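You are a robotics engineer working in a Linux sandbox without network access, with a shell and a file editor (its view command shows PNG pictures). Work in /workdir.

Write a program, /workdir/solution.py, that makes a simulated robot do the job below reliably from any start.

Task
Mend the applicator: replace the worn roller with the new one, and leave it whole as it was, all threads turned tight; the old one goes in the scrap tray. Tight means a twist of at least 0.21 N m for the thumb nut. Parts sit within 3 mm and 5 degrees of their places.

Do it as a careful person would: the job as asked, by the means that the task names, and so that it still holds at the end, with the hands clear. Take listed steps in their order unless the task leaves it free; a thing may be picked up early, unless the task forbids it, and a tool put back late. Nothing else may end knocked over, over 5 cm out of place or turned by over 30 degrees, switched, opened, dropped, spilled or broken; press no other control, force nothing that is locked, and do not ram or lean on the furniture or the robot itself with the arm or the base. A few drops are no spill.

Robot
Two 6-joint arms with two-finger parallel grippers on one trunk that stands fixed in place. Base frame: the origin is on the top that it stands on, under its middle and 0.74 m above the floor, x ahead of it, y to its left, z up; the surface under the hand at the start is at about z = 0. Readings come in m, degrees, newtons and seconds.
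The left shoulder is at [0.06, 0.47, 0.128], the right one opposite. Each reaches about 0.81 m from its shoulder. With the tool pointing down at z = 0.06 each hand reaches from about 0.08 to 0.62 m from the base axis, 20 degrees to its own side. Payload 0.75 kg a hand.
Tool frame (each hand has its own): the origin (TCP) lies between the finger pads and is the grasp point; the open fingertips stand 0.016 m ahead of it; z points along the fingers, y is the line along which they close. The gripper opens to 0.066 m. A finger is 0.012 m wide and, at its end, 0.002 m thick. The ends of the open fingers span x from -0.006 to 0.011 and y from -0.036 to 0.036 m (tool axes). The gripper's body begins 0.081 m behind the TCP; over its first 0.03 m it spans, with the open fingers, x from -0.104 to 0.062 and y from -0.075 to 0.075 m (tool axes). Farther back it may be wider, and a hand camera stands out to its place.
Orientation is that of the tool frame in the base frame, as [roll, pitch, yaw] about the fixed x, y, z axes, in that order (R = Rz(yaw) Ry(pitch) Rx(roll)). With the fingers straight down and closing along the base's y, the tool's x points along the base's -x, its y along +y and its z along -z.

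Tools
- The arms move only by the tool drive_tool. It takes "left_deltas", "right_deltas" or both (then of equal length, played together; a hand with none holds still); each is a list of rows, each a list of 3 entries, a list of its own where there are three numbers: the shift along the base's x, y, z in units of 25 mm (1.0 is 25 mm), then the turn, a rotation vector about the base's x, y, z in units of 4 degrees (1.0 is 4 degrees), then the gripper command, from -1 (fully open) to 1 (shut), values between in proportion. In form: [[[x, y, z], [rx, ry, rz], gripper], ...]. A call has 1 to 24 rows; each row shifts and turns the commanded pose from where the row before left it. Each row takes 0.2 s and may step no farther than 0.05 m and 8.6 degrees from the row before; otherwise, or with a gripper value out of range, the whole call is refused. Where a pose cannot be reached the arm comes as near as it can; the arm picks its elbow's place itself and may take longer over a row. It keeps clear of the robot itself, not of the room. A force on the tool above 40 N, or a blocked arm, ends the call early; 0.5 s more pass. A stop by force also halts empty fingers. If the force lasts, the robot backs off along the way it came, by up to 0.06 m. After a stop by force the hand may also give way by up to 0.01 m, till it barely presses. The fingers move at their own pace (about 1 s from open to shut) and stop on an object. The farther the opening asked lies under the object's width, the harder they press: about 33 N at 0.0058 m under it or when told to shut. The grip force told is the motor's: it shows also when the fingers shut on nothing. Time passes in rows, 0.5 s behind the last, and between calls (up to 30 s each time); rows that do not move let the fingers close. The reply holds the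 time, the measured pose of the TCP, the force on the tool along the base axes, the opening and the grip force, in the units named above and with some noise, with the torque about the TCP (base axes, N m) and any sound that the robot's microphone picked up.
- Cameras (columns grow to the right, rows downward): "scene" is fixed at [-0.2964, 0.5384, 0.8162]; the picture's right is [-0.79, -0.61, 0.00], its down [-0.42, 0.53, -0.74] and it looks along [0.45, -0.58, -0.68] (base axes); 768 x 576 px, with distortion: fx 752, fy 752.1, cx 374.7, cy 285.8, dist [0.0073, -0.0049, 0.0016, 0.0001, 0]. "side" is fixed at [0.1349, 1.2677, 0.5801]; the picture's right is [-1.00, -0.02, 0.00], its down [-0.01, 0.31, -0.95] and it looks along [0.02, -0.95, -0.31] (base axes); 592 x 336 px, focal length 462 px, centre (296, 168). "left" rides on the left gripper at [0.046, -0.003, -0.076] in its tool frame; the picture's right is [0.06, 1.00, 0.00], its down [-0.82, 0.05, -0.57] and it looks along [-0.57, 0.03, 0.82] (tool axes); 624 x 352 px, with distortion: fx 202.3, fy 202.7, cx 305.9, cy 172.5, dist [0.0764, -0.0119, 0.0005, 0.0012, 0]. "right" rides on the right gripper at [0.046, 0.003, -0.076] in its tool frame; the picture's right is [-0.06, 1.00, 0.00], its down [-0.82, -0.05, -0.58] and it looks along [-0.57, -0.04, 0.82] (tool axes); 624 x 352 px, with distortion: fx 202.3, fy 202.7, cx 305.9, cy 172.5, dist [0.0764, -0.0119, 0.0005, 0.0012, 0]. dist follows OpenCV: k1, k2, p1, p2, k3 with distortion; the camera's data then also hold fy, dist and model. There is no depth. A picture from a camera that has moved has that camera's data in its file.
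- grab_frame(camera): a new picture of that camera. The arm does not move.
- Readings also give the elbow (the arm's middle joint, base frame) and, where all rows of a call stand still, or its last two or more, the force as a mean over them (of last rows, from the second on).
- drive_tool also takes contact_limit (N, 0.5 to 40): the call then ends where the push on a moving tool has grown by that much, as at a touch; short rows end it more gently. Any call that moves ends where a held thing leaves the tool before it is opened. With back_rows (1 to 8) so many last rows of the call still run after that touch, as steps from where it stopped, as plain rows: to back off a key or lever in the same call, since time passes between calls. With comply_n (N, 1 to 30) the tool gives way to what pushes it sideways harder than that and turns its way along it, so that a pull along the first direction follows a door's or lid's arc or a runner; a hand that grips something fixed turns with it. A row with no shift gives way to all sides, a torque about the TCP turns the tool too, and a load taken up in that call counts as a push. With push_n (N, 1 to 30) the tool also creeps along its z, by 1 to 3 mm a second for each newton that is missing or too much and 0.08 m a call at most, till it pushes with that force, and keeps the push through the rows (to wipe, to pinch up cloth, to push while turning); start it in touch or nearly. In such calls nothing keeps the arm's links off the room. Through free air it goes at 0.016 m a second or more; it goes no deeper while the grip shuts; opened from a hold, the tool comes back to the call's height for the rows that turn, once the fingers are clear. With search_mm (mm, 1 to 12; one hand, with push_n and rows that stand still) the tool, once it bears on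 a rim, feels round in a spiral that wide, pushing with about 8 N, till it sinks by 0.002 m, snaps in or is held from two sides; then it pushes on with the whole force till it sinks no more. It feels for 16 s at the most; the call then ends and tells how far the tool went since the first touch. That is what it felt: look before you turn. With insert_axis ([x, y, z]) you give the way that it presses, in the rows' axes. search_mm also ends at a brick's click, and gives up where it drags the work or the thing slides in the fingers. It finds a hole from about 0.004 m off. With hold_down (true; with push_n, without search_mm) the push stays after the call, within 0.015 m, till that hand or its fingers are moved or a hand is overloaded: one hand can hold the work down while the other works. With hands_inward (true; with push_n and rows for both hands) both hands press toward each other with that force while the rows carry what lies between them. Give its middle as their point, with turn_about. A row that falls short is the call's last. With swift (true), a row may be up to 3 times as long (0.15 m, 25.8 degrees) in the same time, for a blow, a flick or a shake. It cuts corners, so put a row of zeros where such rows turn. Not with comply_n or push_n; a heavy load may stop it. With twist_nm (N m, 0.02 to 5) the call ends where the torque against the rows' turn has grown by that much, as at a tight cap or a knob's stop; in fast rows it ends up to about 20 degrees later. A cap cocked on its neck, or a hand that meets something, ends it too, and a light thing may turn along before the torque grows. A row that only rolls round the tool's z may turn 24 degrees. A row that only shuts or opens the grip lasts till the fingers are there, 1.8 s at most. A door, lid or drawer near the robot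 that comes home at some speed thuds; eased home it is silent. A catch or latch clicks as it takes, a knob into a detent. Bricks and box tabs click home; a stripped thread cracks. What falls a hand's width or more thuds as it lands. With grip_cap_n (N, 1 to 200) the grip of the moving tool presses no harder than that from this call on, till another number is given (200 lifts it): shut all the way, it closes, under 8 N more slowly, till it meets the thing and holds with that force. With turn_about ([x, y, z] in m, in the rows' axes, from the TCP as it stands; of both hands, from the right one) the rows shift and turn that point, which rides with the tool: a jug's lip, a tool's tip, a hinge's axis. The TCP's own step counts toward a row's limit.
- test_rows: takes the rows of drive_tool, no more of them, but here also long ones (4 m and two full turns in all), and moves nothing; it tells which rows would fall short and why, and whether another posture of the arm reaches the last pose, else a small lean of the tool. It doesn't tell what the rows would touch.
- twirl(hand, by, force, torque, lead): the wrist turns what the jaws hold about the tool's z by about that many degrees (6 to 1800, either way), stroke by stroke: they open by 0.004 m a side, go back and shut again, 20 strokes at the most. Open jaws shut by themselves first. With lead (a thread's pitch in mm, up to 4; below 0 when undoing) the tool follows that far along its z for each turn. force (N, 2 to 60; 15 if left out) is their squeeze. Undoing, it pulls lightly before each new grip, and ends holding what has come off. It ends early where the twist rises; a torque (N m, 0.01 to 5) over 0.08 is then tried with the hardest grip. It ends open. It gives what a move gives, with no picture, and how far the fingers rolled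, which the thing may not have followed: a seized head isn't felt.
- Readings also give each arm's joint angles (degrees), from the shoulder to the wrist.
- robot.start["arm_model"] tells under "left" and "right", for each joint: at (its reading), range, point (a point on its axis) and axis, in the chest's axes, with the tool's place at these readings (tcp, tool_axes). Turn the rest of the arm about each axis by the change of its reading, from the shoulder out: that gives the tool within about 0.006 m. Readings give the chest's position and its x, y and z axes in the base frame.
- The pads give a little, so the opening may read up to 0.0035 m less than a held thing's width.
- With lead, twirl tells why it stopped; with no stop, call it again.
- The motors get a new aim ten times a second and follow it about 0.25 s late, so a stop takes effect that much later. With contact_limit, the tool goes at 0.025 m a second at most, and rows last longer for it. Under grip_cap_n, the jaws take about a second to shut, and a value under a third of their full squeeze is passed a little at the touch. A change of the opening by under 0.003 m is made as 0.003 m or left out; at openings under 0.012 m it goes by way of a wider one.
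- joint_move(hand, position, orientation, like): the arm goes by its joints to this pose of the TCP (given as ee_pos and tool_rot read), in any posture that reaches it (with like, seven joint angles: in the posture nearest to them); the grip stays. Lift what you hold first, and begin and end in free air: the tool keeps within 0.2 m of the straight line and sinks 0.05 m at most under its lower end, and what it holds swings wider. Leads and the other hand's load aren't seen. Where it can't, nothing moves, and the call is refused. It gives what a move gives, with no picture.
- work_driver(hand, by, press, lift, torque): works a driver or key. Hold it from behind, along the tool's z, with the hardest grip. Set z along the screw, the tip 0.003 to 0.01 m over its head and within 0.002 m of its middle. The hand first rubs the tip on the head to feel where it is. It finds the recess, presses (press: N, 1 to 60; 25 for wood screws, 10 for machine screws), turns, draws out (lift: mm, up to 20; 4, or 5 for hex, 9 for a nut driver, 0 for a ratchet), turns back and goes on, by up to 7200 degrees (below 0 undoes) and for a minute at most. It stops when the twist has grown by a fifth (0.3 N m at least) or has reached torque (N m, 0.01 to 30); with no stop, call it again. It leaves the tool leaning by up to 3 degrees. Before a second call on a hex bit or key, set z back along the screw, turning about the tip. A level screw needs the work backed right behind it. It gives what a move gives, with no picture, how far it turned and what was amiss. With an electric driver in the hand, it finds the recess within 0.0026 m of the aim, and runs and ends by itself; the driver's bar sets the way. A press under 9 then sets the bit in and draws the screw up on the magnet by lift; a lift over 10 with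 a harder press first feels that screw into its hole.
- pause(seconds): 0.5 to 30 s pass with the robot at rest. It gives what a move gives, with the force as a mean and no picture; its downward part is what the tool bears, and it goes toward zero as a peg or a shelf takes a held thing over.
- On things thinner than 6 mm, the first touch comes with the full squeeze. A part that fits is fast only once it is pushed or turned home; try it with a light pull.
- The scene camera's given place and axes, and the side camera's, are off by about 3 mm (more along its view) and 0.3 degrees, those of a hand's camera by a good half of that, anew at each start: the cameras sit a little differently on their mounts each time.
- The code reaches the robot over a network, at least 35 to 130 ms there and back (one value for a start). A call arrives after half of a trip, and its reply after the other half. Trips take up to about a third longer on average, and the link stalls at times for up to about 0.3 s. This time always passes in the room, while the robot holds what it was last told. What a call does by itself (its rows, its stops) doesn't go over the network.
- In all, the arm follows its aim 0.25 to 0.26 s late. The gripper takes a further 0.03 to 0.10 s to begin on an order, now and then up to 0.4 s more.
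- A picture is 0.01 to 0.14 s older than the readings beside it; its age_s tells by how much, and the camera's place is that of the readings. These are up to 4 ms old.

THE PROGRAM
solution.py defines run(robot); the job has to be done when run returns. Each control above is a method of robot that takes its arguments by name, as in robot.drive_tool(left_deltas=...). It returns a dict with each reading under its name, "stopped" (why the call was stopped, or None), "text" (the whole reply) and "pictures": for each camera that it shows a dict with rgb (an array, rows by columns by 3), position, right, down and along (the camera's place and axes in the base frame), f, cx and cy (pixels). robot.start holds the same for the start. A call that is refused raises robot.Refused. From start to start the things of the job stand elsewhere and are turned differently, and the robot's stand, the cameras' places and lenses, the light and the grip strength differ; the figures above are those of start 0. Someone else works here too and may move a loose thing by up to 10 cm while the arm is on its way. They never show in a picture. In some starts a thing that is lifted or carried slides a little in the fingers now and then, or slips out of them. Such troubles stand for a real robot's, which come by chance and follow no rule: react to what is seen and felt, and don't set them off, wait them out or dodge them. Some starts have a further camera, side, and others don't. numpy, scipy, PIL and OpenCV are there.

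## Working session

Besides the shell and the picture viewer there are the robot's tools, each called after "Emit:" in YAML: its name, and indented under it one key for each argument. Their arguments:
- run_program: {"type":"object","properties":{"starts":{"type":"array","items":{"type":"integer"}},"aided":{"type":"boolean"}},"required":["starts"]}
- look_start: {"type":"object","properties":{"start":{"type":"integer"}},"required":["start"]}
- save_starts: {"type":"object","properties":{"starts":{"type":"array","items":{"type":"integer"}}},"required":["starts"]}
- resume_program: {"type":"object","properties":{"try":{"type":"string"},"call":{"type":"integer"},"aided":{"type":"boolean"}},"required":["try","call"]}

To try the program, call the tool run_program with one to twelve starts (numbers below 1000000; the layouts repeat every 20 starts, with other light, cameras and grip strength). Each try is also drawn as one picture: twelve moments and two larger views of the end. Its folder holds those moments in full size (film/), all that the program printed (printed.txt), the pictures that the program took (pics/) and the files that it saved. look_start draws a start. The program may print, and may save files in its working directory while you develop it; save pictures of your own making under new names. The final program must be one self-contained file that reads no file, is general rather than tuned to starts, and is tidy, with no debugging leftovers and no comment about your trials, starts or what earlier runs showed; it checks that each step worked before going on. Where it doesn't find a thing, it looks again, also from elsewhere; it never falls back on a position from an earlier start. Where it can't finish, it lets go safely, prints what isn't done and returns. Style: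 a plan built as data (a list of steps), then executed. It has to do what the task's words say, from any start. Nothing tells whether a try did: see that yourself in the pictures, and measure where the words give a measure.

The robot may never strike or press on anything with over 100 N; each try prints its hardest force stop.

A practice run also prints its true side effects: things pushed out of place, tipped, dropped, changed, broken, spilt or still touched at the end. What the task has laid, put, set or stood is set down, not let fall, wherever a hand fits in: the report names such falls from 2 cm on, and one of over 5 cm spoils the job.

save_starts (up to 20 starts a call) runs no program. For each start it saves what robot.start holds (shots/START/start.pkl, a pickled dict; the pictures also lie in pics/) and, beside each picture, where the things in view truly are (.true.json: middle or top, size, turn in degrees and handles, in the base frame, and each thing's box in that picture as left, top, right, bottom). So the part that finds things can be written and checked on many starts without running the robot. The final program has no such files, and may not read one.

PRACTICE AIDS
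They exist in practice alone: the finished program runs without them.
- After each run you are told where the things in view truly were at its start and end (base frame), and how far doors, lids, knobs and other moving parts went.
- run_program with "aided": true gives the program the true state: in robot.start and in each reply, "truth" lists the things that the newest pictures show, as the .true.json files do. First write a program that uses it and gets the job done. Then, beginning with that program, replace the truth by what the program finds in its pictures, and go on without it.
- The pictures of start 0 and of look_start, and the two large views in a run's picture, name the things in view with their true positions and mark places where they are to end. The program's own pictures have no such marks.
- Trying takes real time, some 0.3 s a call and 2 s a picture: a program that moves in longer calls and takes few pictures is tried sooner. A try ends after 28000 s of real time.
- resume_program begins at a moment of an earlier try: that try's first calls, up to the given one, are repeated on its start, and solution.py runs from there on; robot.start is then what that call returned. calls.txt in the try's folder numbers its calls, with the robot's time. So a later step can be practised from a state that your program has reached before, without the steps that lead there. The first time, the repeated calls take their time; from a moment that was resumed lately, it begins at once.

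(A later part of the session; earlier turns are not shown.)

```bash
cd /workdir && cat src/a_head.py src/b_geom.py src/b2_model.py
```

```text
"""Replace the worn roller of a tape applicator.

The arms' own readings are off by millimetres and degrees, so every hand
position that matters is measured in the hand camera, by fitting solid models
of the applicator and its parts to the picture.  All lengths are in metres.
"""
from dataclasses import dataclass, field

import cv2
import numpy as np
from scipy.optimize import least_squares
from scipy.spatial.transform import Rotation


# ---------------------------------------------------------------- poses

UP = np.array([0.0, 0.0, 1.0])


def pose(position=(0, 0, 0), axes=None):
    matrix = np.eye(4)
    matrix[:3, 3] = position
    if axes is not None:
        matrix[:3, :3] = axes
    return matrix


def turn(vector):
    """The rotation matrix of a rotation vector in degrees."""
    return Rotation.from_rotvec(vector, degrees=True).as_matrix()


def turn_vector(axes):
    return Rotation.from_matrix(axes).as_rotvec(degrees=True)


def upright(position, yaw=0.0):
    return pose(position, turn([0, 0, yaw]))


def inverse(matrix):
    return pose(-matrix[:3, :3].T @ matrix[:3, 3], matrix[:3, :3].T)


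def carry(matrix, points):
    return np.asarray(points, float) @ matrix[:3, :3].T + matrix[:3, 3]


def nudge(step):
    """The pose of a shift (m) and a rotation vector (degrees)."""
    return pose(step[:3], turn(step[3:]))


def step_of(matrix):
    return np.r_[matrix[:3, 3], turn_vector(matrix[:3, :3])]


def yaw_of(matrix):
    return np.degrees(np.arctan2(-matrix[0, 1], matrix[1, 1]))


def tilt_of(matrix):
    return np.degrees(np.arccos(np.clip(abs(matrix[2, 2]), 0, 1)))


def wrap(angle, period=360.0):
    return (angle + period / 2) % period - period / 2


def unit(vectors):
    return vectors / np.maximum(np.linalg.norm(vectors, axis=-1, keepdims=True), 1e-12)


# ---------------------------------------------------------------- solid models

@dataclass
class Solid:
    """An upright cylinder (centre, radius) or convex prism (corners, anticlockwise)."""
    tint: str
    low: float
    high: float
    centre: tuple = (0.0, 0.0)
    radius: float = 0.0
    corners: np.ndarray = None
    sharp: bool = True      # whether its outline is exact enough to be measured

    def sides(self):
        run = np.roll(self.corners, -1, axis=0) - self.corners
        return run, unit(run[:, ::-1] * [1, -1])

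    def hit(self, eye, rays):
        """How far each ray goes before it meets the solid (inf if never)."""
        with np.errstate(divide="ignore", invalid="ignore"):
            ends = (np.array([[self.low], [self.high]]) - eye[2]) / rays[:, 2]
            near, far = ends.min(0), ends.max(0)
            if self.corners is None:
                offset = eye[:2] - self.centre
                a, b = (rays[:, :2] ** 2).sum(1), rays[:, :2] @ offset
                root = np.sqrt(b * b - a * (offset @ offset - self.radius ** 2))
                near, far = np.maximum(near, (-b - root) / a), np.minimum(far, (-b + root) / a)
            else:
                outward = self.sides()[1]
                speed = rays[:, :2] @ outward.T
                reach = ((self.corners - eye[:2]) * outward).sum(1) / speed
                near = np.maximum(near, np.where(speed < 0, reach, -np.inf).max(1))
                far = np.minimum(far, np.where(speed >= 0, reach, np.inf).min(1))
            return np.where((near <= far) & (near > 0), near, np.inf)

    def outline(self, eye, spacing):
        """Points on the silhouette as seen from eye, and its direction at each."""
        if self.corners is None:
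            count = max(12, int(2 * np.pi * self.radius / spacing))
            angles = np.arange(count) * 2 * np.pi / count
            outward = np.c_[np.cos(angles), np.sin(angles)]
            rim = self.centre + self.radius * outward
            offset = eye[:2] - self.centre
            spread = np.arccos(min(1.0, self.radius / max(np.hypot(*offset), 1e-9)))
            angles = np.arctan2(offset[1], offset[0]) + np.array([-spread, spread])
            posts = self.centre + self.radius * np.c_[np.cos(angles), np.sin(angles)]
            posts = posts if spread > 0 else posts[:0]
        else:
            run, normals = self.sides()
            counts = (np.linalg.norm(run, axis=1) / spacing).astype(int)
            side = np.repeat(np.arange(len(run)), counts)
            share = np.concatenate([(np.arange(n) + 0.5) / max(n, 1) for n in counts])
            rim, outward = self.corners[side] + share[:, None] * run[side], normals[side]
            seen = ((eye[:2] - self.corners) * normals).sum(1) > 0
            posts = self.corners[seen != np.roll(seen, 1)]
        seen = ((eye[:2] - rim) * outward).sum(1) > 0
        along = np.c_[-outward[:, 1], outward[:, 0], np.zeros(len(rim))]
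        points, directions = [], []
        for height, face_seen in ((self.high, eye[2] > self.high), (self.low, eye[2] < self.low)):
            keep = seen != face_seen
            points.append(np.c_[rim[keep], np.full(keep.sum(), height)])
            directions.append(along[keep])
        heights = np.arange(self.low + spacing / 2, self.high, spacing)
        for post in posts:
            points.append(np.c_[np.tile(post, (len(heights), 1)), heights])
            directions.append(np.tile(UP, (len(heights), 1)))
        return np.vstack(points), np.vstack(directions)


def block(tint, low, high, xs, ys, sharp=True):
    corners = [(xs[0], ys[0]), (xs[1], ys[0]), (xs[1], ys[1]), (xs[0], ys[1])]
    return Solid(tint, low, high, corners=np.array(corners), sharp=sharp)


def mark(tint, height, centre, radius, sharp=True):
    """A round hole or inlay, as a flat disc on the face that bears it."""
    return Solid(tint, height - 1e-5, height + 1e-5, centre, radius, sharp=sharp)


@dataclass
class Body:
    solids: list
    pose: np.ndarray


def cast(bodies, eye, rays):
    """For each ray the distance to what it meets first, and that thing's tint and body."""
    with np.errstate(divide="ignore"):
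        depth = np.where(rays[:, 2] < 0, -eye[2] / rays[:, 2], 9.0)
    tints, owner = np.full(len(rays), TINT_NUMBER["table"]), np.full(len(rays), -1)
    for number, body in enumerate(bodies):
        local_eye, local_rays = carry(inverse(body.pose), eye), rays @ body.pose[:3, :3]
        depth_before = depth.copy()
        for solid in body.solids:
            distance = solid.hit(local_eye, local_rays)
            nearer = distance < depth + np.where((owner < 0) & (depth == depth_before), 0.02, 0.0)
            depth[nearer], tints[nearer], owner[nearer] = distance[nearer], TINT_NUMBER[solid.tint], number
    return depth, tints, owner


# ---------------------------------------------------------------- what the things look like

TINTS = {   # brightness, warmth and greenness relative to the table, and the spread of each
    "table": ((0.0, 0.0, 0.0), (0.25, 0.025, 0.02)),
    "board": ((-0.75, -0.07, -0.01), (0.35, 0.035, 0.025)),
    "grey": ((-0.2, -0.09, -0.02), (0.35, 0.035, 0.025)),
    "dark": ((-1.2, -0.05, -0.01), (0.5, 0.05, 0.03)),
    "hole": ((-2.0, -0.05, -0.01), (0.7, 0.15, 0.05)),
    "blue": ((-0.5, -0.38, -0.03), (0.5, 0.09, 0.04)),
    "yellow": ((-0.15, 0.25, 0.1), (0.3, 0.08, 0.05)),
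    "orange": ((-0.45, 0.5, -0.1), (0.5, 0.12, 0.06)),
    "white": ((0.1, -0.06, -0.01), (0.3, 0.05, 0.03)),
    "steel": ((-0.5, -0.06, -0.01), (0.7, 0.05, 0.03)),
    "brass": ((-0.9, 0.3, 0.08), (0.6, 0.12, 0.06)),
    "brown": ((-1.4, 0.2, 0.02), (0.6, 0.12, 0.05)),
    "red": ((-0.9, 0.35, -0.25), (0.5, 0.12, 0.08)),
}
TINT_NUMBER = {name: number for number, name in enumerate(TINTS)}
TINT_MEAN, TINT_SPREAD = np.array(list(TINTS.values()), np.float32).transpose(1, 0, 2)
SHADE_WEIGHT = np.array([1.0, 4.0, 4.0], np.float32)
EDGE_NOISE = 0.7    # pixels

STUD_Y, PIN_Y = 0.115, 0.06             # from the middle of the applicator, along its row of pins
ROLLER_SEAT, PLATE_SEAT, NUT_SEAT = 0.019, 0.078, 0.088
PIN_TOP, STUD_TOP = 0.086, 0.1
ROLLER_LENGTH, PLATE_THICKNESS, NUT_HEIGHT = 0.056, 0.01, 0.018

FRAME = [
    block("board", 0.0, 0.012, (-0.0443, 0.1446), (-0.1594, 0.1594)),
    block("board", 0.0, 0.0045, (0.0186, 0.0421), (-0.1819, 0.1819)),
    block("yellow", 0.012, 0.0122, (-0.0424, -0.028), (-0.0752, 0.0752)),
    Solid("grey", 0.012, 0.0167, corners=np.array(
        [(-0.0247, -0.139), (0.031, -0.139), (0.135, -0.0749), (0.135, 0.0202), (0.0605, 0.139), (-0.0247, 0.139)])),
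    Solid("blue", 0.0167, 0.0216, (0.0881, -0.028), 0.0438),
    Solid("blue", 0.0216, 0.063, (0.0881, -0.028), 0.0356),
    Solid("dark", 0.063, 0.0738, (0.0881, -0.028), 0.0107),
    Solid("brass", ROLLER_SEAT, ROLLER_SEAT + ROLLER_LENGTH, (0.0, 0.0), 0.0105, sharp=False),
    *[Solid("steel", 0.0167, PLATE_SEAT, (0.0, y), 0.008, sharp=False) for y in (-STUD_Y, STUD_Y)],
    *[Solid("steel", PLATE_SEAT, STUD_TOP, (0.0, y), 0.004, sharp=False) for y in (-STUD_Y, STUD_Y)],
    *[Solid("steel", 0.0167, PIN_TOP, (0.0, y), 0.004, sharp=False) for y in (-PIN_Y, 0.0, PIN_Y)],
]
PLATE = [block("blue", 0.0, PLATE_THICKNESS, (-0.02, 0.02), (-0.135, 0.135)),
         *[mark("hole", PLATE_THICKNESS, (0.0, y), 0.0056) for y in (-STUD_Y, -PIN_Y, 0.0, PIN_Y, STUD_Y)]]
NUT = [Solid("dark", 0.0, 0.006, radius=0.009, sharp=False), Solid("dark", 0.006, NUT_HEIGHT, radius=0.0152),
       mark("hole", NUT_HEIGHT, (0.0, 0.0), 0.004)]
ROLLER = [Solid("orange", 0.0, ROLLER_LENGTH, radius=0.0206), mark("white", ROLLER_LENGTH, (0.0, 0.0), 0.0115),
          mark("hole", ROLLER_LENGTH + 2e-5, (0.0, 0.0), 0.0055)]
WORN_ROLLER = [Solid("brown", 0.0, ROLLER_LENGTH, radius=0.0206), *ROLLER[1:]]

# The outline of the finger on the tool's +y side, with y counted from its pad; its second to
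# fourth sides are exact, the rest only covers what the finger hides.
FINGER = np.array([(0.022, 0.09, -0.043), (0.0168, 0.024, -0.0305), (0.0084, 0.0, 0.016), (-0.002, 0.0, 0.016),
                   (-0.0288, 0.0075, -0.058), (-0.029, 0.2, -0.06)])
FINGER_REACH = 0.016    # from the tool point to the fingertips
```

```bash
cd /workdir && cat src/c_view.py src/d_hand.py
```

```text
# ---------------------------------------------------------------- pictures

class Lens:
    """Maps between points in a camera's own frame and its pixels."""

    def __init__(self, picture):
        self.focal = np.array([picture["f"], picture.get("fy", picture["f"])])
        self.middle = np.array([picture["cx"], picture["cy"]]) - 0.5
        self.bend = np.asarray(picture.get("dist", np.zeros(5)), float)
        self.size = np.array(picture["rgb"].shape[1::-1])

    def distort(self, flat):
        k1, k2, p1, p2 = self.bend[:4]
        x, y = flat[..., 0], flat[..., 1]
        r2 = np.minimum(x * x + y * y, 4.5)
        gain = 1 + k1 * r2 + k2 * r2 * r2
        return np.stack([x * gain + 2 * p1 * x * y + p2 * (r2 + 2 * x * x),
                         y * gain + 2 * p2 * x * y + p1 * (r2 + 2 * y * y)], -1)

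    def project(self, points):
        flat = np.clip(points[..., :2] / np.maximum(points[..., 2:], 1e-4), -8, 8)
        return self.distort(flat) * self.focal + self.middle

    def rays(self, pixels):
        goal = (np.asarray(pixels, float) - self.middle) / self.focal
        flat = goal.copy()
        for _ in range(8):
            flat += 0.9 * (goal - self.distort(flat))
        return unit(np.concatenate([flat, np.ones_like(flat[..., :1])], -1))


def stated_pose(picture):
    axes = np.array([picture["right"], picture["down"], picture["along"]], float).T
    return pose(picture["position"], Rotation.from_matrix(axes).as_matrix())


def sample(image, pixels):
    """The image's values at pixels of any array shape, interpolated."""
    flat = np.asarray(pixels, np.float32).reshape(-1, 2)
    padded = np.resize(flat, (len(flat) // 1024 + 1, 1024, 2))
    values = cv2.remap(image, padded, None, cv2.INTER_LINEAR, borderMode=cv2.BORDER_REPLICATE)
    return values.reshape(-1, *image.shape[2:])[:len(flat)].reshape(pixels.shape[:-1] + image.shape[2:])


def shades(colours):
    """Brightness, warmth and greenness of colours that are given relative to the table's."""
    red, green, blue = np.moveaxis(np.asarray(colours, np.float32), -1, 0)
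    total = red + green + blue + 0.15
    return np.stack([np.log(total / 3.15), (red - blue) / total, (green - (red + blue) / 2) / total], -1)


def likeness(shade, tints):
    """From 0 to 1, how well shades match the numbered tints."""
    return np.exp(-0.5 * (((shade - TINT_MEAN[tints]) / TINT_SPREAD[tints]) ** 2).sum(-1))


@dataclass
class Fit:
    """How well a picture bears out a fitted pose."""
    edges: int = 0          # outline points that were found
    share: float = 0.0      # their share of those that should show
    doubt: np.ndarray = field(default_factory=lambda: np.eye(6) * 1e6)     # covariance of the step


class View:
    """One picture, with the best known pose of its camera."""

    def __init__(self, picture, camera, hidden=None):
        self.lens, self.camera = Lens(picture), camera
        self.rgb = picture["rgb"].astype(np.float32)
        self.clear = np.ones(self.rgb.shape[:2], np.float32) if hidden is None else 1 - hidden.astype(np.float32)
        self.clear[[0, -1]] = self.clear[:, [0, -1]] = 0
        self.rgb /= self.table_colour()
        self.shade = shades(cv2.GaussianBlur(self.rgb, (0, 0), 0.6))

    def table_colour(self):
        """The commonest light, sandy colour where the camera looks at the table."""
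        pixels = np.mgrid[2:self.lens.size[0]:5, 2:self.lens.size[1]:5].reshape(2, -1).T
        spots = self.on_level(pixels, 0.0)
        colours = sample(cv2.blur(self.rgb, (3, 3)), pixels) + 1
        warmth = (colours[:, 0] + colours[:, 1]) / 2 / colours[:, 2]
        sandy = (warmth > 1.04) & (warmth < 1.7) & (colours[:, 0] < 1.4 * colours[:, 1])
        sandy &= (sample(self.clear, pixels) > 0.9) & (np.abs(spots[:, :2] - (0.17, 0.0)) < (0.24, 0.55)).all(1)
        colours = np.log(colours[sandy] if sandy.sum() > 30 else colours)
        colours = colours[colours.sum(1) >= np.median(colours.sum(1))]
        middle = np.median(colours, axis=0)
        for _ in range(4):
            offset = colours - middle
            weight = np.exp(-0.5 * (offset.mean(1) / 0.15) ** 2 - 0.5 * (offset.std(1) / 0.03) ** 2) + 1e-9
            middle = weight @ colours / weight.sum()
        return np.exp(middle).astype(np.float32)

    def pixels(self, points):
        return self.lens.project(carry(inverse(self.camera), points))

    def rays(self, pixels):
        return self.lens.rays(pixels) @ self.camera[:3, :3].T

    def on_level(self, pixels, height):
        rays, eye = self.rays(pixels), self.camera[:3, 3]
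        return eye + rays * ((height - eye[2]) / np.minimum(rays[..., 2:], -1e-3))

    def tint_map(self, tint):
        return likeness(self.shade, TINT_NUMBER[tint]) * self.clear

    def shows(self, pixels):
        return sample(self.clear, pixels) > 0.99

    def outline(self, bodies, others):
        """Visible outline points of the bodies, their normals in the picture and the tints on both sides."""
        eye = self.camera[:3, 3]
        points, directions = [np.zeros((0, 3))], [np.zeros((0, 3))]
        for body in bodies:
            local_eye = carry(inverse(body.pose), eye)
            spacing = np.clip(2.5 * np.linalg.norm(local_eye) / self.lens.focal[0], 0.001, 0.003)
            for solid in body.solids:
                if solid.sharp:
                    found, along = solid.outline(local_eye, spacing)
                    points.append(carry(body.pose, found))
                    directions.append(along @ body.pose[:3, :3].T)
        points, directions = np.vstack(points), np.vstack(directions)
        pixels = self.pixels(points)
        keep = self.shows(pixels) & ((points - eye) @ self.camera[:3, 2] > 0.02)
        points, directions, pixels = points[keep], directions[keep], pixels[keep]
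        normals = unit(self.pixels(points + 1e-4 * directions) - pixels)[:, ::-1] * [1, -1]
        probes = pixels + np.array([-2.0, -0.2, 0.2, 2.0])[:, None, None] * normals
        depth, tints, _ = cast(bodies + others, eye, self.rays(probes.reshape(-1, 2)))
        depth, tints = depth.reshape(4, -1), tints.reshape(4, -1)
        keep = (tints[0] == tints[1]) & (tints[2] == tints[3]) & (tints[1] != tints[2])
        keep &= depth[1:3].max(0) > np.linalg.norm(points - eye, axis=1) - 0.002
        keep &= self.shows(probes).all(0)
        return points[keep], normals[keep], tints[0, keep], tints[3, keep]

    def edges(self, pixels, normals, before, after, reach):
        """Where along each normal the one tint gives way to the other, and how surely."""
        steps = np.arange(-reach - 2, reach + 2.01, 0.5)
        line = pixels[:, None] + steps[:, None] * normals[:, None]
        across = normals[:, None, ::-1] * [0.8, -0.8]
        colours = sum(sample(self.rgb, line + k * across) for k in (-1, 0, 1)) / 3
        slope = np.linalg.norm(colours[:, 2:] - colours[:, :-2], axis=-1)
        left, slope, right = slope[:, 2:-4], slope[:, 3:-3], slope[:, 4:-2]
        shade = shades(colours)
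        first, second = shade[:, :-8], shade[:, 8:]
        before, after = before[:, None], after[:, None]
        match = np.sqrt((likeness(first, before) + 0.01) * (likeness(second, after) + 0.01))
        change = ((second - first) * unit(SHADE_WEIGHT * (TINT_MEAN[after] - TINT_MEAN[before])) * SHADE_WEIGHT).sum(-1)
        score = match ** 0.5 * np.clip(change / 0.3, 0, 1) * slope / (slope + 0.08)
        score *= (slope >= left) & (slope > right) & self.shows(line[:, 4:-4])
        best = (score * np.exp(-0.5 * (steps[4:-4] / reach) ** 2)).argmax(1)
        at = np.arange(len(best)), best
        shift = 0.25 * (right[at] - left[at]) / np.maximum(2 * slope[at] - left[at] - right[at], 1e-6)
        return pixels + (steps[4 + best] + np.clip(shift, -0.3, 0.3))[:, None] * normals, score[at]

    def coarse(self, bodies, others, pivot, spread):
        """The step about the pivot that lays the bodies best over their colours."""
        points = self.outline(bodies, others)[0]
        if len(points) < 8:
            return np.zeros(6)
        pixels = self.pixels(points)
        low, high = np.maximum(pixels.min(0) - 14, 2), np.minimum(pixels.max(0) + 14, self.lens.size - 3)
        pitch = max(1.5, np.sqrt(np.prod(high - low) / 1500))
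        pixels = np.mgrid[low[0]:high[0]:pitch, low[1]:high[1]:pitch].reshape(2, -1).T
        rays, eye = self.rays(pixels), self.camera[:3, 3]
        depth, tints, owner = cast(bodies + others, eye, rays)
        own = (owner >= 0) & (owner < len(bodies))
        nearest = np.linalg.norm(pixels[:, None] - self.pixels(points[::3]), axis=-1)
        keep = own | (nearest.min(1) < 14)
        depth = np.where(own, depth, np.linalg.norm(points[::3] - eye, axis=1)[nearest.argmin(1)])
        local = carry(inverse(pivot), eye + rays * depth[:, None])[keep]
        kinds, tints = np.unique(tints[keep], return_inverse=True)
        maps = np.stack([likeness(self.shade, kind) ** 0.5 for kind in kinds]) + 0.02
        maps = (maps / (maps.sum(0) + 0.05) - 0.3) * self.clear
        weight = np.bincount(tints)[tints] ** -0.5
        weight /= weight.sum()
        to_camera, dice = inverse(self.camera) @ pivot, np.random.default_rng(0)
        middle, scatter = np.zeros(6), np.eye(6)
        for count in (900, 300, 300, 200, 200, 200, 200):
            draws = middle + dice.normal(size=(count, 6)) @ np.linalg.cholesky(scatter).T
            draws[0] = middle
            steps = draws * spread
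            moved = local @ (to_camera[:3, :3] @ turn(steps[:, 3:])).transpose(0, 2, 1)
            spots = self.lens.project(moved + carry(to_camera, steps[:, :3])[:, None])
            column, row = np.moveaxis(np.clip(np.rint(spots), 0, self.lens.size - 1).astype(int), -1, 0)
            score = maps[tints, row, column] @ weight - 0.003 * (draws ** 2).sum(1)
            best = draws[np.argsort(-score)[:20]]
            middle, scatter = best[:8].mean(0), 1.3 * np.cov(best.T) + 0.05 * scatter
        return middle * spread

    def fit(self, bodies, others, pivot, spread, search=True, by_camera=False):
        """Move the bodies as one, about the pivot, till their outlines lie on the picture's.

        spread tells how far off they may be, along and about the pivot's axes.  With
        by_camera the bodies stay where they are, and the camera's pose is corrected instead.
        """
        spread = np.maximum(np.asarray(spread, float), 1e-7)
        camera, places = self.camera, [body.pose for body in bodies]

        def adopt(step):
            motion = pivot @ nudge(step) @ inverse(pivot)
            if by_camera:
                self.camera = inverse(motion) @ camera
            else:
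                for body, place in zip(bodies, places):
                    body.pose = motion @ place
            return np.eye(4) if by_camera else motion

        step = self.coarse(bodies, others, pivot, spread) if search else np.zeros(6)
        to_camera, result = inverse(camera) @ pivot, Fit()
        for reach, slack in ((6, 2.0), (4, 1.0), (2.5, 0.6), (2, 0.4)):
            motion = adopt(step)
            points, normals, before, after = self.outline(bodies, others)
            if len(points) < 8:
                break
            found, score = self.edges(self.pixels(points), normals, before, after, reach)
            local, weight = carry(inverse(motion @ pivot), points), np.where(score > 0.08, score, 0.0)

            def misses(trial):
                return ((self.lens.project(carry(to_camera @ nudge(trial), local)) - found) * normals).sum(1)

            for _ in range(5):
                miss = misses(step)
                slopes = np.stack([misses(step + d) - miss for d in 1e-3 * np.diag(spread)], 1) * 1e3
                trust = weight / (1 + (miss / slack) ** 2) ** 2 / EDGE_NOISE ** 2
                sureness = slopes.T @ (slopes * trust[:, None]) + np.eye(6)
                step = step - spread * np.linalg.solve(sureness, slopes.T @ (trust * miss) + step / spread)
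            good = (weight > 0) & (np.abs(misses(step)) < 1.0)
            result = Fit(int(good.sum()), good.mean(), np.linalg.inv(sureness) * np.outer(spread, spread))
        adopt(step)
        return result


# ---------------------------------------------------------------- one arm

OPEN, SHUT, FULL_OPENING = -1.0, 1.0, 0.066
ROW_SHIFT, ROW_TURN = 0.025, 4.0
METRES_DEGREES = np.array([1e-3, 1e-3, 1e-3, 1.0, 1.0, 1.0])


def shifted(matrix, step):
    """A pose moved by a shift and a turn about its own origin, both in base axes."""
    return pose(matrix[:3, 3] + step[:3], turn(step[3:]) @ matrix[:3, :3])


def gap(goal, matrix):
    """The step for which shifted(matrix, step) is goal."""
    return np.r_[goal[:3, 3] - matrix[:3, 3], turn_vector(goal[:3, :3] @ matrix[:3, :3].T)]


def raised(matrix, height):
    return pose((0, 0, height)) @ matrix


def fingers_down(position, yaw):
    """The tool pointing down; at yaw 0 the fingers close along y and the camera looks toward +x."""
    return pose(position, turn([0, 0, yaw]) @ np.diag([-1.0, 1.0, -1.0]))


class Chain:
    """The arm's joints, from the model that the robot gives."""

    def __init__(self, start, side):
        model = start["arm_model"][side]
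        chest = pose(start["chest position"], np.array(start["chest axes"]).T)
        self.joints = [n for n, axis in enumerate(model["axis"]) if any(axis)]
        self.rest, self.limits = np.array(model["at"])[self.joints], np.array(model["range"])[self.joints]
        self.points = carry(chest, model["point"])[self.joints]
        self.axes = unit(np.array(model["axis"])[self.joints] @ chest[:3, :3].T)
        self.tool = chest @ pose(model["tcp"], Rotation.from_matrix(np.array(model["tool_axes"]).T).as_matrix())

    def place(self, angles):
        """The tool's pose, and its step for one degree of each joint."""
        motion, points, axes = np.eye(4), [], []
        for point, axis, rotation in zip(self.points, self.axes, turn(self.axes * (angles - self.rest)[:, None])):
            points.append(carry(motion, point))
            axes.append(motion[:3, :3] @ axis)
            motion = motion @ pose(point - rotation @ point, rotation)
        tool = motion @ self.tool
        return tool, np.c_[np.radians(np.cross(axes, tool[:3, 3] - points)), axes].T

    def solve(self, goal, angles):
        """The joint angles for a pose, near the given ones."""
        for _ in range(30):
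            tool, slopes = self.place(angles)
            slopes, miss = slopes / METRES_DEGREES[:, None], gap(goal, tool) / METRES_DEGREES
            change = np.linalg.solve(slopes.T @ slopes + 0.01 * np.eye(6), slopes.T @ miss)
            angles = angles + change / max(1.0, np.abs(change).max() / 20)
            if np.abs(change).max() < 0.01:
                break
        return angles


class ErrorMap:
    """Learns from pictures how far the tool truly lies from its reading (Gaussian process regression)."""

    JOINT_OFFSET = np.array([2.0, 1.0, 1.0, 2.5, 2.5, 2.5])
    JOINT_DRIFT = np.array([0.15, 0.25, 0.25, 0.3, 0.3, 0.3])
    JOINT_PLAY = np.array([0.05, 0.05, 0.05, 0.15, 0.15, 0.15])
    POSTURE_RANGE = np.array([40.0, 35.0, 45.0, 40.0, 40.0, 200.0])

    def __init__(self, chain):
        self.chain = chain
        self.places, self.errors, self.doubts = [], [], []
        self.inverse = np.zeros((0, 0))

    def describe(self, angles):
        tool, slopes = self.chain.place(angles)
        return angles, slopes, tool[:3, :3], len(self.places)

    def relation(self, first, second):
        likeness_of_postures = np.exp(-0.5 * (((first[0] - second[0]) / self.POSTURE_RANGE) ** 2).sum())
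        joints = self.JOINT_OFFSET ** 2 + self.JOINT_DRIFT ** 2 * likeness_of_postures
        joints = joints + self.JOINT_PLAY ** 2 * np.exp(-abs(first[3] - second[3]) / 4)
        result = first[1] * joints @ second[1].T
        result[:3, :3] += 0.005 ** 2 * np.eye(3) + 0.001 ** 2 * first[2] @ second[2].T
        result[3:, 3:] += 0.3 ** 2 * np.eye(3) + 0.3 ** 2 * first[2] @ second[2].T
        return result

    def add(self, angles, error, doubt):
        self.places.append(self.describe(angles))
        self.errors.append(error)
        self.doubts.append(doubt)
        relations = np.block([[self.relation(a, b) + (doubt if a is b else 0) for b in self.places]
                              for a, doubt in zip(self.places, self.doubts)])
        self.inverse = np.linalg.inv(relations)

    def at(self, angles):
        """The expected step from reading to true pose, and its spread."""
        here = self.describe(angles)
        doubt = self.relation(here, here)
        if not self.places:
            return np.zeros(6), np.sqrt(np.diag(doubt))
        relations = np.hstack([self.relation(here, place) for place in self.places])
        weights = relations @ self.inverse
        return weights @ np.concatenate(self.errors), np.sqrt(np.abs(np.diag(doubt - weights @ relations.T)))


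class Hand:
    """One arm with its gripper and camera.  Poses are true ones unless they are called readings."""

    def __init__(self, robot, side):
        self.robot, self.side = robot, side
        self.chain = Chain(robot.start, side)
        self.errors = ErrorMap(self.chain)
        self.note(robot.start)
        self.command, self.grip = self.reading, OPEN
        picture = robot.start["pictures"][side]
        self.lens, self.mount = Lens(picture), inverse(self.reading) @ stated_pose(picture)
        self.find_mount(picture)

    def note(self, reply):
        def value(name):
            return np.array(reply[f"{self.side}_{name}"], float)

        self.reading = pose(value("ee_pos"), Rotation.from_euler("xyz", value("tool_rot"), degrees=True).as_matrix())
        self.angles, self.width = value("joint angles")[self.chain.joints], float(value("width"))
        self.force, self.torque = value("force"), value("wrist_torque")
        self.stopped, self.text = reply.get("stopped"), reply.get("text", "")

    @property
    def tool(self):
        return shifted(self.reading, self.errors.at(self.angles)[0])

    def reading_for(self, goal):
        reading = goal
        for _ in range(3):
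            error = self.errors.at(self.chain.solve(reading, self.angles))[0]
            reading = shifted(goal, -error)
        return reading

    def drive(self, steps, **options):
        """Play steps of the commanded pose, one row each."""
        rows = [[(step[:3] / ROW_SHIFT).tolist(), (step[3:] / ROW_TURN).tolist(), self.grip] for step in steps]
        self.note(self.robot.drive_tool(**{f"{self.side}_deltas": rows}, **options))
        for step in steps:
            self.command = shifted(self.command, step)
        if self.stopped or "push_n" in options:
            self.command = self.reading

    def shift(self, step, pace=0.025, **options):
        """Move the commanded pose by a step, in rows no longer than pace."""
        count = int(np.ceil(max(np.linalg.norm(step[:3]) / pace, np.linalg.norm(step[3:]) / 8, 1e-9)))
        for done in range(0, count, 24):
            self.drive([step / count] * min(24, count - done), **options)
            if self.stopped:
                break

    def go(self, goal, pace=0.025, **options):
        self.shift(gap(self.reading_for(goal), self.command), pace, **options)

    def swing(self, goal):
        """Go to a pose through free air by the joints, which also makes the commanded pose known again."""
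        reading = self.reading_for(goal)
        angles = np.zeros(7)
        angles[self.chain.joints] = self.chain.solve(reading, self.angles)
        self.note(self.robot.joint_move(
            hand=self.side, position=reading[:3, 3].tolist(), like=angles.tolist(),
            orientation=Rotation.from_matrix(reading[:3, :3]).as_euler("xyz", degrees=True).tolist()))
        self.command = reading

    def creep(self, goal, stride=0.006, slack=0.0007, point=(0, 0, 0)):
        """Sink to a pose in short steps, each of which also makes up for the drift of a point of the tool."""
        for _ in range(int(abs(goal[2, 3] - self.tool[2, 3]) / stride) + 4):
            miss = gap(goal @ pose(point), self.tool @ pose(point))
            if abs(miss[2]) < slack and np.abs(miss[:2]).max() < 2 * slack:
                break
            miss[2] = np.clip(miss[2], -stride, stride)
            miss[3:] *= (0.3, 0.3, 0.7)
            self.shift(miss, 0.01)

    def set_grip(self, grip, **options):
        self.grip = grip
        self.drive([np.zeros(6)], **options)

    def finger(self, side, shares):
        """Points on one finger's outline in the tool frame; side n of the outline has shares n to n + 1."""
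        corners = np.vstack([FINGER, FINGER[:1]])
        points = np.stack([np.interp(shares, np.arange(len(corners)), column) for column in corners.T], -1)
        return (points + (0, self.width / 2, 0)) * (1, side, 1)

    def find_mount(self, picture):
        """Correct the camera's place on the gripper by the outline of the fingers."""
        view = View(picture, stated_pose(picture))
        shares = np.r_[np.linspace(1.25, 1.95, 16), np.linspace(2.15, 2.85, 8), np.linspace(3.03, 3.47, 18)]
        points = np.vstack([self.finger(side, shares) for side in (-1, 1)])
        ahead = np.vstack([self.finger(side, shares + 0.001 * side) for side in (-1, 1)])
        tints = [np.full(len(points), TINT_NUMBER[tint]) for tint in ("table", "dark")]
        start, offset = self.mount, np.zeros(3)

        def pixels(spots, offset):
            return self.lens.project(carry(inverse(pose(offset * 1e-3) @ start), spots))

        for reach, slack in ((10, 3.0), (6, 1.0), (3, 0.4), (2, 0.3)):
            normals = unit(pixels(ahead, offset) - pixels(points, offset))[:, ::-1] * [1, -1]
            found, score = view.edges(pixels(points, offset), normals, *tints, reach)
            weight = np.sqrt(score) * (score > 0.08)
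            offset = least_squares(
                lambda trial: np.r_[((pixels(points, trial) - found) * normals).sum(1) * weight, 0.1 * trial],
                offset, loss="cauchy", f_scale=slack).x
        self.mount = pose(offset * 1e-3) @ start

    def view(self):
        picture = self.robot.grab_frame(camera=self.side)["pictures"][self.side]
        hidden = np.zeros(picture["rgb"].shape[:2], np.uint8)
        for side in (-1, 1):
            outline = carry(inverse(self.mount), self.finger(side, np.arange(0, len(FINGER), 0.125)))
            cv2.fillPoly(hidden, [np.rint(self.lens.project(outline)).astype(np.int32)], 1)
        return View(picture, self.tool @ self.mount, cv2.dilate(hidden, np.ones((5, 5), np.uint8)))

    def sight(self, view, fixed, others):
        """Find the hand's true pose from bodies whose place is known."""
        before = view.camera
        spread = 1.5 * self.errors.at(self.angles)[1] + METRES_DEGREES * [1.5, 1.5, 1.5, 0.5, 0.5, 0.5]
        fit = view.fit(fixed, others, pose(self.tool[:3, 3]), spread, by_camera=True)
        if fit.edges < 60 or fit.share < 0.6:
            view.camera = before
            return fit
        self.errors.add(self.angles, gap(view.camera @ inverse(self.mount), self.reading), fit.doubt)
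        return fit
```

```bash
cd /workdir && cat harness.py exp1.py an1.py an2.py geofit.py geo0.py mont.py build.py
```

```text
"""dev only: logs all calls, replays an earlier log up to a call."""
import pickle, zlib, numpy as np, time, traceback, os
np.set_printoptions(suppress=True,linewidth=200,precision=4)
def load(run):
    out=[]
    with open(os.path.join(run,'log.pkl'),'rb') as f:
        while True:
            try: out.append(pickle.load(f))
            except EOFError: return out
class Proxy:
    def __init__(s,robot,replay=None,upto=0):
        s.robot=robot; s.Refused=robot.Refused if robot else RuntimeError; s.f=open('log.pkl','wb') if robot else None
        s.old=load(replay)[:upto+1] if replay else []
        s.start=s.old[0][2] if s.old else robot.start
        s.n=0; s.save(('start',{},s.start)); s.last=s.start; s.truth=s.start.get('truth')
    def save(s,e):
        if s.f: pickle.dump(e,s.f); s.f.flush()
    def __getattr__(s,name):
        def call(**kw):
            s.n+=1
            if s.n<len(s.old):
                n,k,r=s.old[s.n]
                assert n==name,(s.n,n,name)
                kw=k
            else:
                if s.robot is None: raise SystemExit('end of log')
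                try: r=getattr(s.robot,name)(**kw)
                except s.Refused as e: r=str(e)
            s.save((name,kw,r))
            if isinstance(r,str): raise s.Refused(r)
            s.last=r
            if r.get('truth'): s.truth=r['truth']
            return r
        return call
    def replaying(s): return s.n+1<len(s.old)
    def tell(s,*names):
        t=s.truth['things'] if isinstance(s.truth,dict) else s.truth
        print('   truth',[(x['name'],x['centre'],x['yaw'],x['tilt']) for x in t if 'centre' in x and any(n in x['name'] for n in names)])
def extra(r):
    import re
    return ' | '.join(l for l in r['text'].split('\n') if not re.match(r'(left_|right_(ee|tool|force|wrist|width|grip|joint|elbow)|chest|clock)',l))
from lib import *
from harness import extra
def world(W):
    at=lambda y,z: W@pose((0,y,z))
    return dict(frame=Body(FRAME,W),plate=Body(PLATE,at(0,PLATE_SEAT)),nutA=Body(NUT,at(STUD_Y,NUT_SEAT)),nutB=Body(NUT,at(-STUD_Y,NUT_SEAT)),good=Body(ROLLER,at(PIN_Y,ROLLER_SEAT)),worn=Body(WORN_ROLLER,at(-PIN_Y,ROLLER_SEAT)))
def mm(s): return np.round(s/METRES_DEGREES[:len(s)],2)
def run(robot):
    X=0.18 if robot.start['left_ee_pos'][1]>0.3 else 0.13
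    h=Hand(robot,'right'); L=Hand(robot,'left'); W=pose((X,-0.15,0)); B=world(W)
    def st(tag): print(robot.n,tag,'t',robot.last.get('clock'),'tool',mm(h.tool[:3,3]),'tilt',np.round(h.tool[:2,2]*57.3,1),'q6',h.angles[5],'lag',mm(gap(h.command,h.reading)).round(1),'w',h.width,'F',h.force,'T',h.torque[2],h.stopped or '',extra(robot.last) if 'tw' in tag else '')
    def look(names=None):
        v=h.view(); t0=h.tool; names=names or list(B)
        f=h.sight(v,[B[n] for n in names],[B[n] for n in B if n not in names])
        print(robot.n,'look',f.edges,round(f.share,2),'jump',mm(gap(h.tool,t0))); return v
    def roll(angle,rise,grip):
        h.grip=grip; n=int(np.ceil(abs(angle)/23.9)); ax=-h.command[:3,2]
        h.drive([np.zeros(6)]+[np.r_[0,0,rise,ax*angle]/n]*n)
    L.swing(fingers_down((0.25,0.33,0.28),0))
    h.swing(fingers_down((X,-0.2,0.22),0)); st('swing'); look()
    y=-0.265 if X>0.15 else -0.035
    q1=np.degrees(np.arctan2(y+0.47,X-0.06))
    if X<0.15:
        G=h.reading_for(fingers_down((X,y,0.1085),0)); d=gap(G,h.command)
        rows=[[(d[:3]/.025).tolist(),(d[3:]/4).tolist(),-1]]
        for sg in (1,-1):
            r=robot.test_rows(right_deltas=rows+[[[0,0,0],(-G[:3,2]*sg*12/4).tolist(),-1]]*21); print(r['text'])
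    G=fingers_down((X,y,0.1085),0 if X<0.15 else q1-165)
    h.go(raised(G,0.05)); h.go(raised(G,0.02)); st('b'); look()
    h.grip=-0.35; h.creep(G); st('d')
    if X<0.15:
        for k in range(2):
            roll(180,0.0006,1); st('turn'); roll(-180,0,-0.35); st('back')
        return
    for k in range(14):
        roll(330,0.00125*330/360,1); st('turn')
        if k>=4:
            z=h.tool[2,3]; h.shift(np.r_[0,0,0.012,0,0,0]); st('pull')
            if h.tool[2,3]>z+0.0035: break
            h.shift(np.r_[0,0,-0.012,0,0,0])
        roll(-330,0,-0.35); st('back')
    h.go(fingers_down((X,y,0.16),90)); st('up'); look(['frame','plate']); robot.tell('nut')
    h.go(fingers_down((X+0.03,y-0.02,0.14),0)); look(['frame','plate']); robot.tell('nut')
from lib import *
import harness, exp1, sys
from exp1 import mm
log=harness.load(sys.argv[1])
class R:
    start=log[0][2]
    def grab_frame(s,camera): return s.cur
rb=R(); h=Hand(rb,'right'); B=exp1.world(pose((0.18,-0.15,0)))
h.mount=pose((0.0464,0.0014,-0.0766),h.mount[:3,:3])
for n,(name,kw,r) in enumerate(log):
    if name=='start': continue
    if name!='grab_frame': h.note(r); continue
    if kw['camera']!='right': continue
    rb.cur=r; v=h.view(); t0=h.tool
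    f=h.sight(v,list(B.values()),[])
    T=v.camera@inverse(h.mount); e=gap(T,h.reading)
    print(n,f.edges,round(f.share,2),h.angles,'jump',mm(gap(T,t0)),'err',mm(e),'dq',np.linalg.solve(h.chain.place(h.angles)[1],e).round(2))
from lib import *
import harness, sys
from exp1 import mm
log=harness.load(sys.argv[1]); side='right'
class R: start=log[0][2]
h=Hand(R,side); C=pose(h.reading[:3,3],np.diag([-1.,1,-1])); t=0
for n,(name,kw,r) in enumerate(log):
    if name=='start' or isinstance(r,str) or 'clock' not in r: continue
    q0=h.chain.solve(h.reading,h.angles); h.note(r)
    if name=='joint_move' and kw['hand']==side: C=pose(kw['position'],Rotation.from_euler('xyz',kw['orientation'],degrees=True).as_matrix())
    elif side+'_deltas' in kw:
        for row in kw[side+'_deltas']: C=shifted(C,np.r_[np.array(row[0])*.025,np.array(row[1])*4])
    else: continue
    q=h.chain.solve(h.reading,h.angles); qc=h.chain.solve(C,q)
    print(n,round(r['clock']-t,1),'moved',(q-q0).round(2),'lag',(qc-q).round(2),mm(gap(C,h.reading))); t=r['clock']
from lib import *
import pickle
from scipy.sparse import lil_matrix
def sdf(s,xy):
    if s.corners is None: return np.linalg.norm(xy-s.centre,axis=1)-s.radius
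    return ((xy[:,None]-s.corners)*s.sides()[1]).sum(-1).max(1)
def raw(s,kind,eye,rays):
    if kind<2:
        z=s.high if kind==0 else s.low
        return sdf(s,(eye+rays*((z-eye[2])/rays[:,2:]))[:,:2])
    d=unit(rays[:,:2]); o=np.array(s.centre)-eye[:2]
    return np.abs(d[:,0]*o[1]-d[:,1]*o[0])-s.radius
def gather(v,solids,place,reach,others=[]):
    obs=[]; eye=carry(inverse(place),v.camera[:3,3])
    for i,s in enumerate(solids):
        if not s.sharp: continue
        pts,n,a,b=v.outline([Body([s],place)],[Body([t for t in solids if t is not s],place)]+others)
        if not len(pts): continue
        f,sc=v.edges(v.pixels(pts),n,a,b,reach)
        z=carry(inverse(place),pts)[:,2]
        kind=np.where(np.abs(z-s.high)<1e-7,0,np.where(np.abs(z-s.low)<1e-7,1,2))
        for k in range(3):
            m=(kind==k)&(sc>0.1)
            if not m.any() or (k==2 and s.corners is not None): continue
            g=lambda px: raw(s,k,eye,v.rays(px)@place[:3,:3])
            scale=np.abs(g(f[m]+0.1*n[m])-g(f[m]-0.1*n[m]))/0.2
            ok=scale>5e-5
            obs.append((i,k,v.lens.rays(f[m])[ok],np.sqrt(sc[m][ok])/scale[ok]))
    return obs
def adjust(views,P,free,rounds=((6,1.5),(4,0.8),(3,0.5),(2,0.3),(2,0.3))):
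    """views: list of (View, model function, place, weight)"""
    P=dict(P)
    for reach,fs in rounds:
        obs=[gather(v,m(P),pl,reach) for v,m,pl,w in views]
        p0=np.array([P[k] for k in free])
        def res_view(j,Q,st):
            v,m,pl,w=views[j]; solids=m(Q)
            cam=inverse(pl)@v.camera@nudge(st*[1e-3,1e-3,1e-3,.3,.3,.3])
            return np.concatenate([raw(solids[i],k,cam[:3,3],r@cam[:3,:3].T)*s*w for i,k,r,s in obs[j]])
        dp=np.zeros(len(free)); st=np.zeros((len(views),6)); n=len(free)
        for it in range(5):
            H=np.eye(n+6*len(views))*1e-3; g=np.zeros(len(H)); H[:n,:n]+=np.eye(n)*0.5; g[:n]+=0.5*dp; allr=[]
            for j in range(len(views)):
                Q=lambda d: {**P,**dict(zip(free,p0+d*1e-3))}
                r=res_view(j,Q(dp),st[j])
                J=[(res_view(j,Q(dp+1e-3*e),st[j])-r)*1e3 for e in np.eye(n)]+[(res_view(j,Q(dp),st[j]+1e-3*e)-r)*1e3 for e in np.eye(6)]
                J=np.array(J).T; wt=1/(1+(r/fs/views[j][3])**2)
                idx=np.r_[np.arange(n),n+6*j+np.arange(6)]
                H[np.ix_(idx,idx)]+=J.T@(J*wt[:,None]); g[idx]+=J.T@(wt*r); allr.append(np.median(np.abs(r)))
            d=-np.linalg.solve(H,g); dp+=d[:n]; st+=d[n:].reshape(-1,6)
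        P.update(zip(free,p0+dp*1e-3))
        for (v,m,pl,w),s in zip(views,st): v.camera=v.camera@nudge(s*[1e-3,1e-3,1e-3,.3,.3,.3])
        print(reach,np.round(allr,2))
    sd=np.sqrt(np.diag(np.linalg.inv(H)))[:n]*0.3
    print({k:f'{P[k]*1e3:.2f}~{s:.2f}' for k,s in zip(free,sd)})
    return P
if __name__=='__main__':
    from geo0 import *
    from mont import mont
    log=pickle.load(open('runs/002_start0/log.pkl','rb'))
    views=[]
    for r in log[:8]:
        pic=r['pictures']['right']; v=View(pic,stated_pose(pic),hidden_open()); pl=pose((0.18,-0.15,0))
        v.fit([Body(model(P0),pl)],[],pose(v.camera[:3,3]+[0,0,-0.03]),[.008]*3+[3.5]*3,by_camera=True); views.append((v,model,pl,1.0))
    for s in [0,1,2,3,5,7,8,10,14,16,17,18]:
        pic=pickle.load(open(f'shots/{s}/start.pkl','rb'))['pictures']['scene']; v=View(pic,stated_pose(pic)); pl=pose((0.13 if s in (10,15) else 0.18,-0.15,0))
        v.fit([Body(model(P0),pl)],[],pl,[.006]*3+[.3]*3,by_camera=True); views.append((v,model,pl,1.0))
    P=adjust(views,P0,[k for k in P0 if k not in('pl',)])
    pickle.dump((P,[v.camera for v,*_ in views]),open('geo.pkl','wb'))
    mont([draw(v,[Body(model(P),pl)])[:560,150:1100] for v,m,pl,w in [views[i] for i in (1,2,4,5)]],'view/m.png',2,0.85)
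from lib import *
import pickle
P0=dict(bx0=-0.047,bx1=0.139,by=0.158,bz=0.010,fz=0.016,fx0=-0.0255,fx1=0.1325,fy0=-0.14,fy1=0.14,fa=0.028,fb=-0.08,fc=0.02,fd=0.06,
  lx0=-0.046,lx1=-0.031,ly0=-0.075,ly1=0.075,hx=0.088,hy=-0.03,hr=0.038,hz=0.066,flr=0.045,flz=0.02,cr=0.012,cz=0.074,tx=0.021,tw=0.012,ty=0.182,tz=0.003,
  pw=0.02,pl=0.135,hole=0.0052,nr=0.015,nh=0.0045,rr=0.021)
def model(p):
    class P: pass
    P.__dict__; g=type('g',(),p)
    fixed=[block('board',0,g.bz,(g.bx0,g.bx1),(-g.by,g.by)),
      Solid('grey',g.bz,g.fz,corners=np.array([(g.fx0,g.fy0),(g.fa,g.fy0),(g.fx1,g.fb),(g.fx1,g.fc),(g.fd,g.fy1),(g.fx0,g.fy1)])),
      block('yellow',g.bz,g.bz+2e-4,(g.lx0,g.lx1),(g.ly0,g.ly1)),
      Solid('blue',g.fz,g.flz,(g.hx,g.hy),g.flr),Solid('blue',g.flz,g.hz,(g.hx,g.hy),g.hr),Solid('dark',g.hz,g.cz,(g.hx,g.hy),g.cr),
      block('board',0,g.tz,(g.tx-g.tw,g.tx+g.tw),(-g.ty,g.ty)),
      Solid('orange',0.019,0.075,(0,0.06),g.rr),Solid('brass',0.019,0.075,(0,0),0.0105,sharp=False),Solid('brown',0.019,0.075,(0,-0.06),0.021,sharp=False),
      Solid('steel',g.fz,0.078,(0,0.115),0.008,sharp=False),Solid('steel',g.fz,0.078,(0,-0.115),0.008,sharp=False),
      block('blue',0.078,0.088,(-g.pw,g.pw),(-g.pl,g.pl))]
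    fixed+=[mark('hole',0.088,(0,y),g.hole) for y in (-0.06,0,0.06)]
    for y in (-0.115,0.115): fixed+=[Solid('dark',0.088,0.106,(0,y),g.nr),mark('hole',0.106,(0,y),g.nh)]
    return fixed
def hidden_open():
    m=np.zeros((352,624),np.uint8)
    cv2.fillPoly(m,[np.array([(0,170),(100,165),(244,124),(251,148),(185,352),(0,352)]),np.array([(624,150),(540,148),(374,116),(368,142),(455,352),(624,352)])],1)
    return m
def draw(v,bodies,others=[],scale=2,reach=2):
    im=np.clip(v.rgb*170,0,255).astype(np.uint8)[...,::-1]
    im=cv2.resize(im,None,fx=scale,fy=scale,interpolation=cv2.INTER_CUBIC)
    pts,n,a,b=v.outline(bodies,others)
    if len(pts):
        px=v.pixels(pts); f,s=v.edges(px,n,a,b,reach)
        for p,q,w in zip(px,f,s):
            c=(0,255,0) if w>0.08 and np.linalg.norm(p-q)<1 else (0,0,255)
            cv2.circle(im,tuple(np.rint(((p+0.5)*scale-0.5)*16).astype(int)),12,c,-1,cv2.LINE_AA,4)
    return im
if __name__=='__main__':
    from mont import mont
    import time
    log=pickle.load(open('runs/002_start0/log.pkl','rb'))
    ims=[]
    for r in log[:8]:
        pic=r['pictures']['right']; v=View(pic,stated_pose(pic),hidden_open())
        b=[Body(model(P0),pose((0.18,-0.15,0)))]
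        c0=v.camera; t=time.time()
        f=v.fit(b,[],pose(c0[:3,3]+[0,0,-0.03]),[.008]*3+[3.5]*3,by_camera=True)
        print(f.edges,round(f.share,2),np.round(f.doubt*[1e3,1e3,1e3,1,1,1],2),np.round((v.camera[:3,3]-c0[:3,3])*1e3,1),np.round(turn_vector(v.camera[:3,:3]@c0[:3,:3].T),2),round(time.time()-t,2))
        ims.append(draw(v,b)[:560,150:1100])
    mont(ims[:6],'view/m.png',2,0.85)
import sys,cv2,numpy as np,glob,os
def mont(files,out,cols=2,scale=1.0,gamma=1.0):
    ims=[]
    for f in files:
        im=cv2.imread(f) if isinstance(f,str) else f
        if gamma!=1: im=(255*(im/255.)**gamma).astype(np.uint8)
        im=cv2.resize(im,None,fx=scale,fy=scale,interpolation=cv2.INTER_CUBIC if scale>1 else cv2.INTER_AREA)
        if isinstance(f,str): cv2.putText(im,os.path.basename(f),(5,15),0,0.5,(0,255,255),1)
        ims.append(im)
    h=max(i.shape[0] for i in ims); w=max(i.shape[1] for i in ims)
    rows=(len(ims)+cols-1)//cols
    M=np.zeros((rows*h,cols*w,3),np.uint8)
    for k,i in enumerate(ims): M[k//cols*h:k//cols*h+i.shape[0],k%cols*w:k%cols*w+i.shape[1]]=i
    cv2.imwrite(out,M)
if __name__=='__main__':
    mont(sys.argv[4:],sys.argv[1],int(sys.argv[2]),float(sys.argv[3]))
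import glob,sys
def build(out='/workdir/lib.py'):
    open(out,'w').write(''.join(open(f).read() for f in ORDER()).rstrip('\n')+'\n')
def ORDER():
    return ['/workdir/src/'+n+'.py' for n in open('/workdir/src/order.txt').read().split()]
if __name__=='__main__': build(*sys.argv[1:])
```

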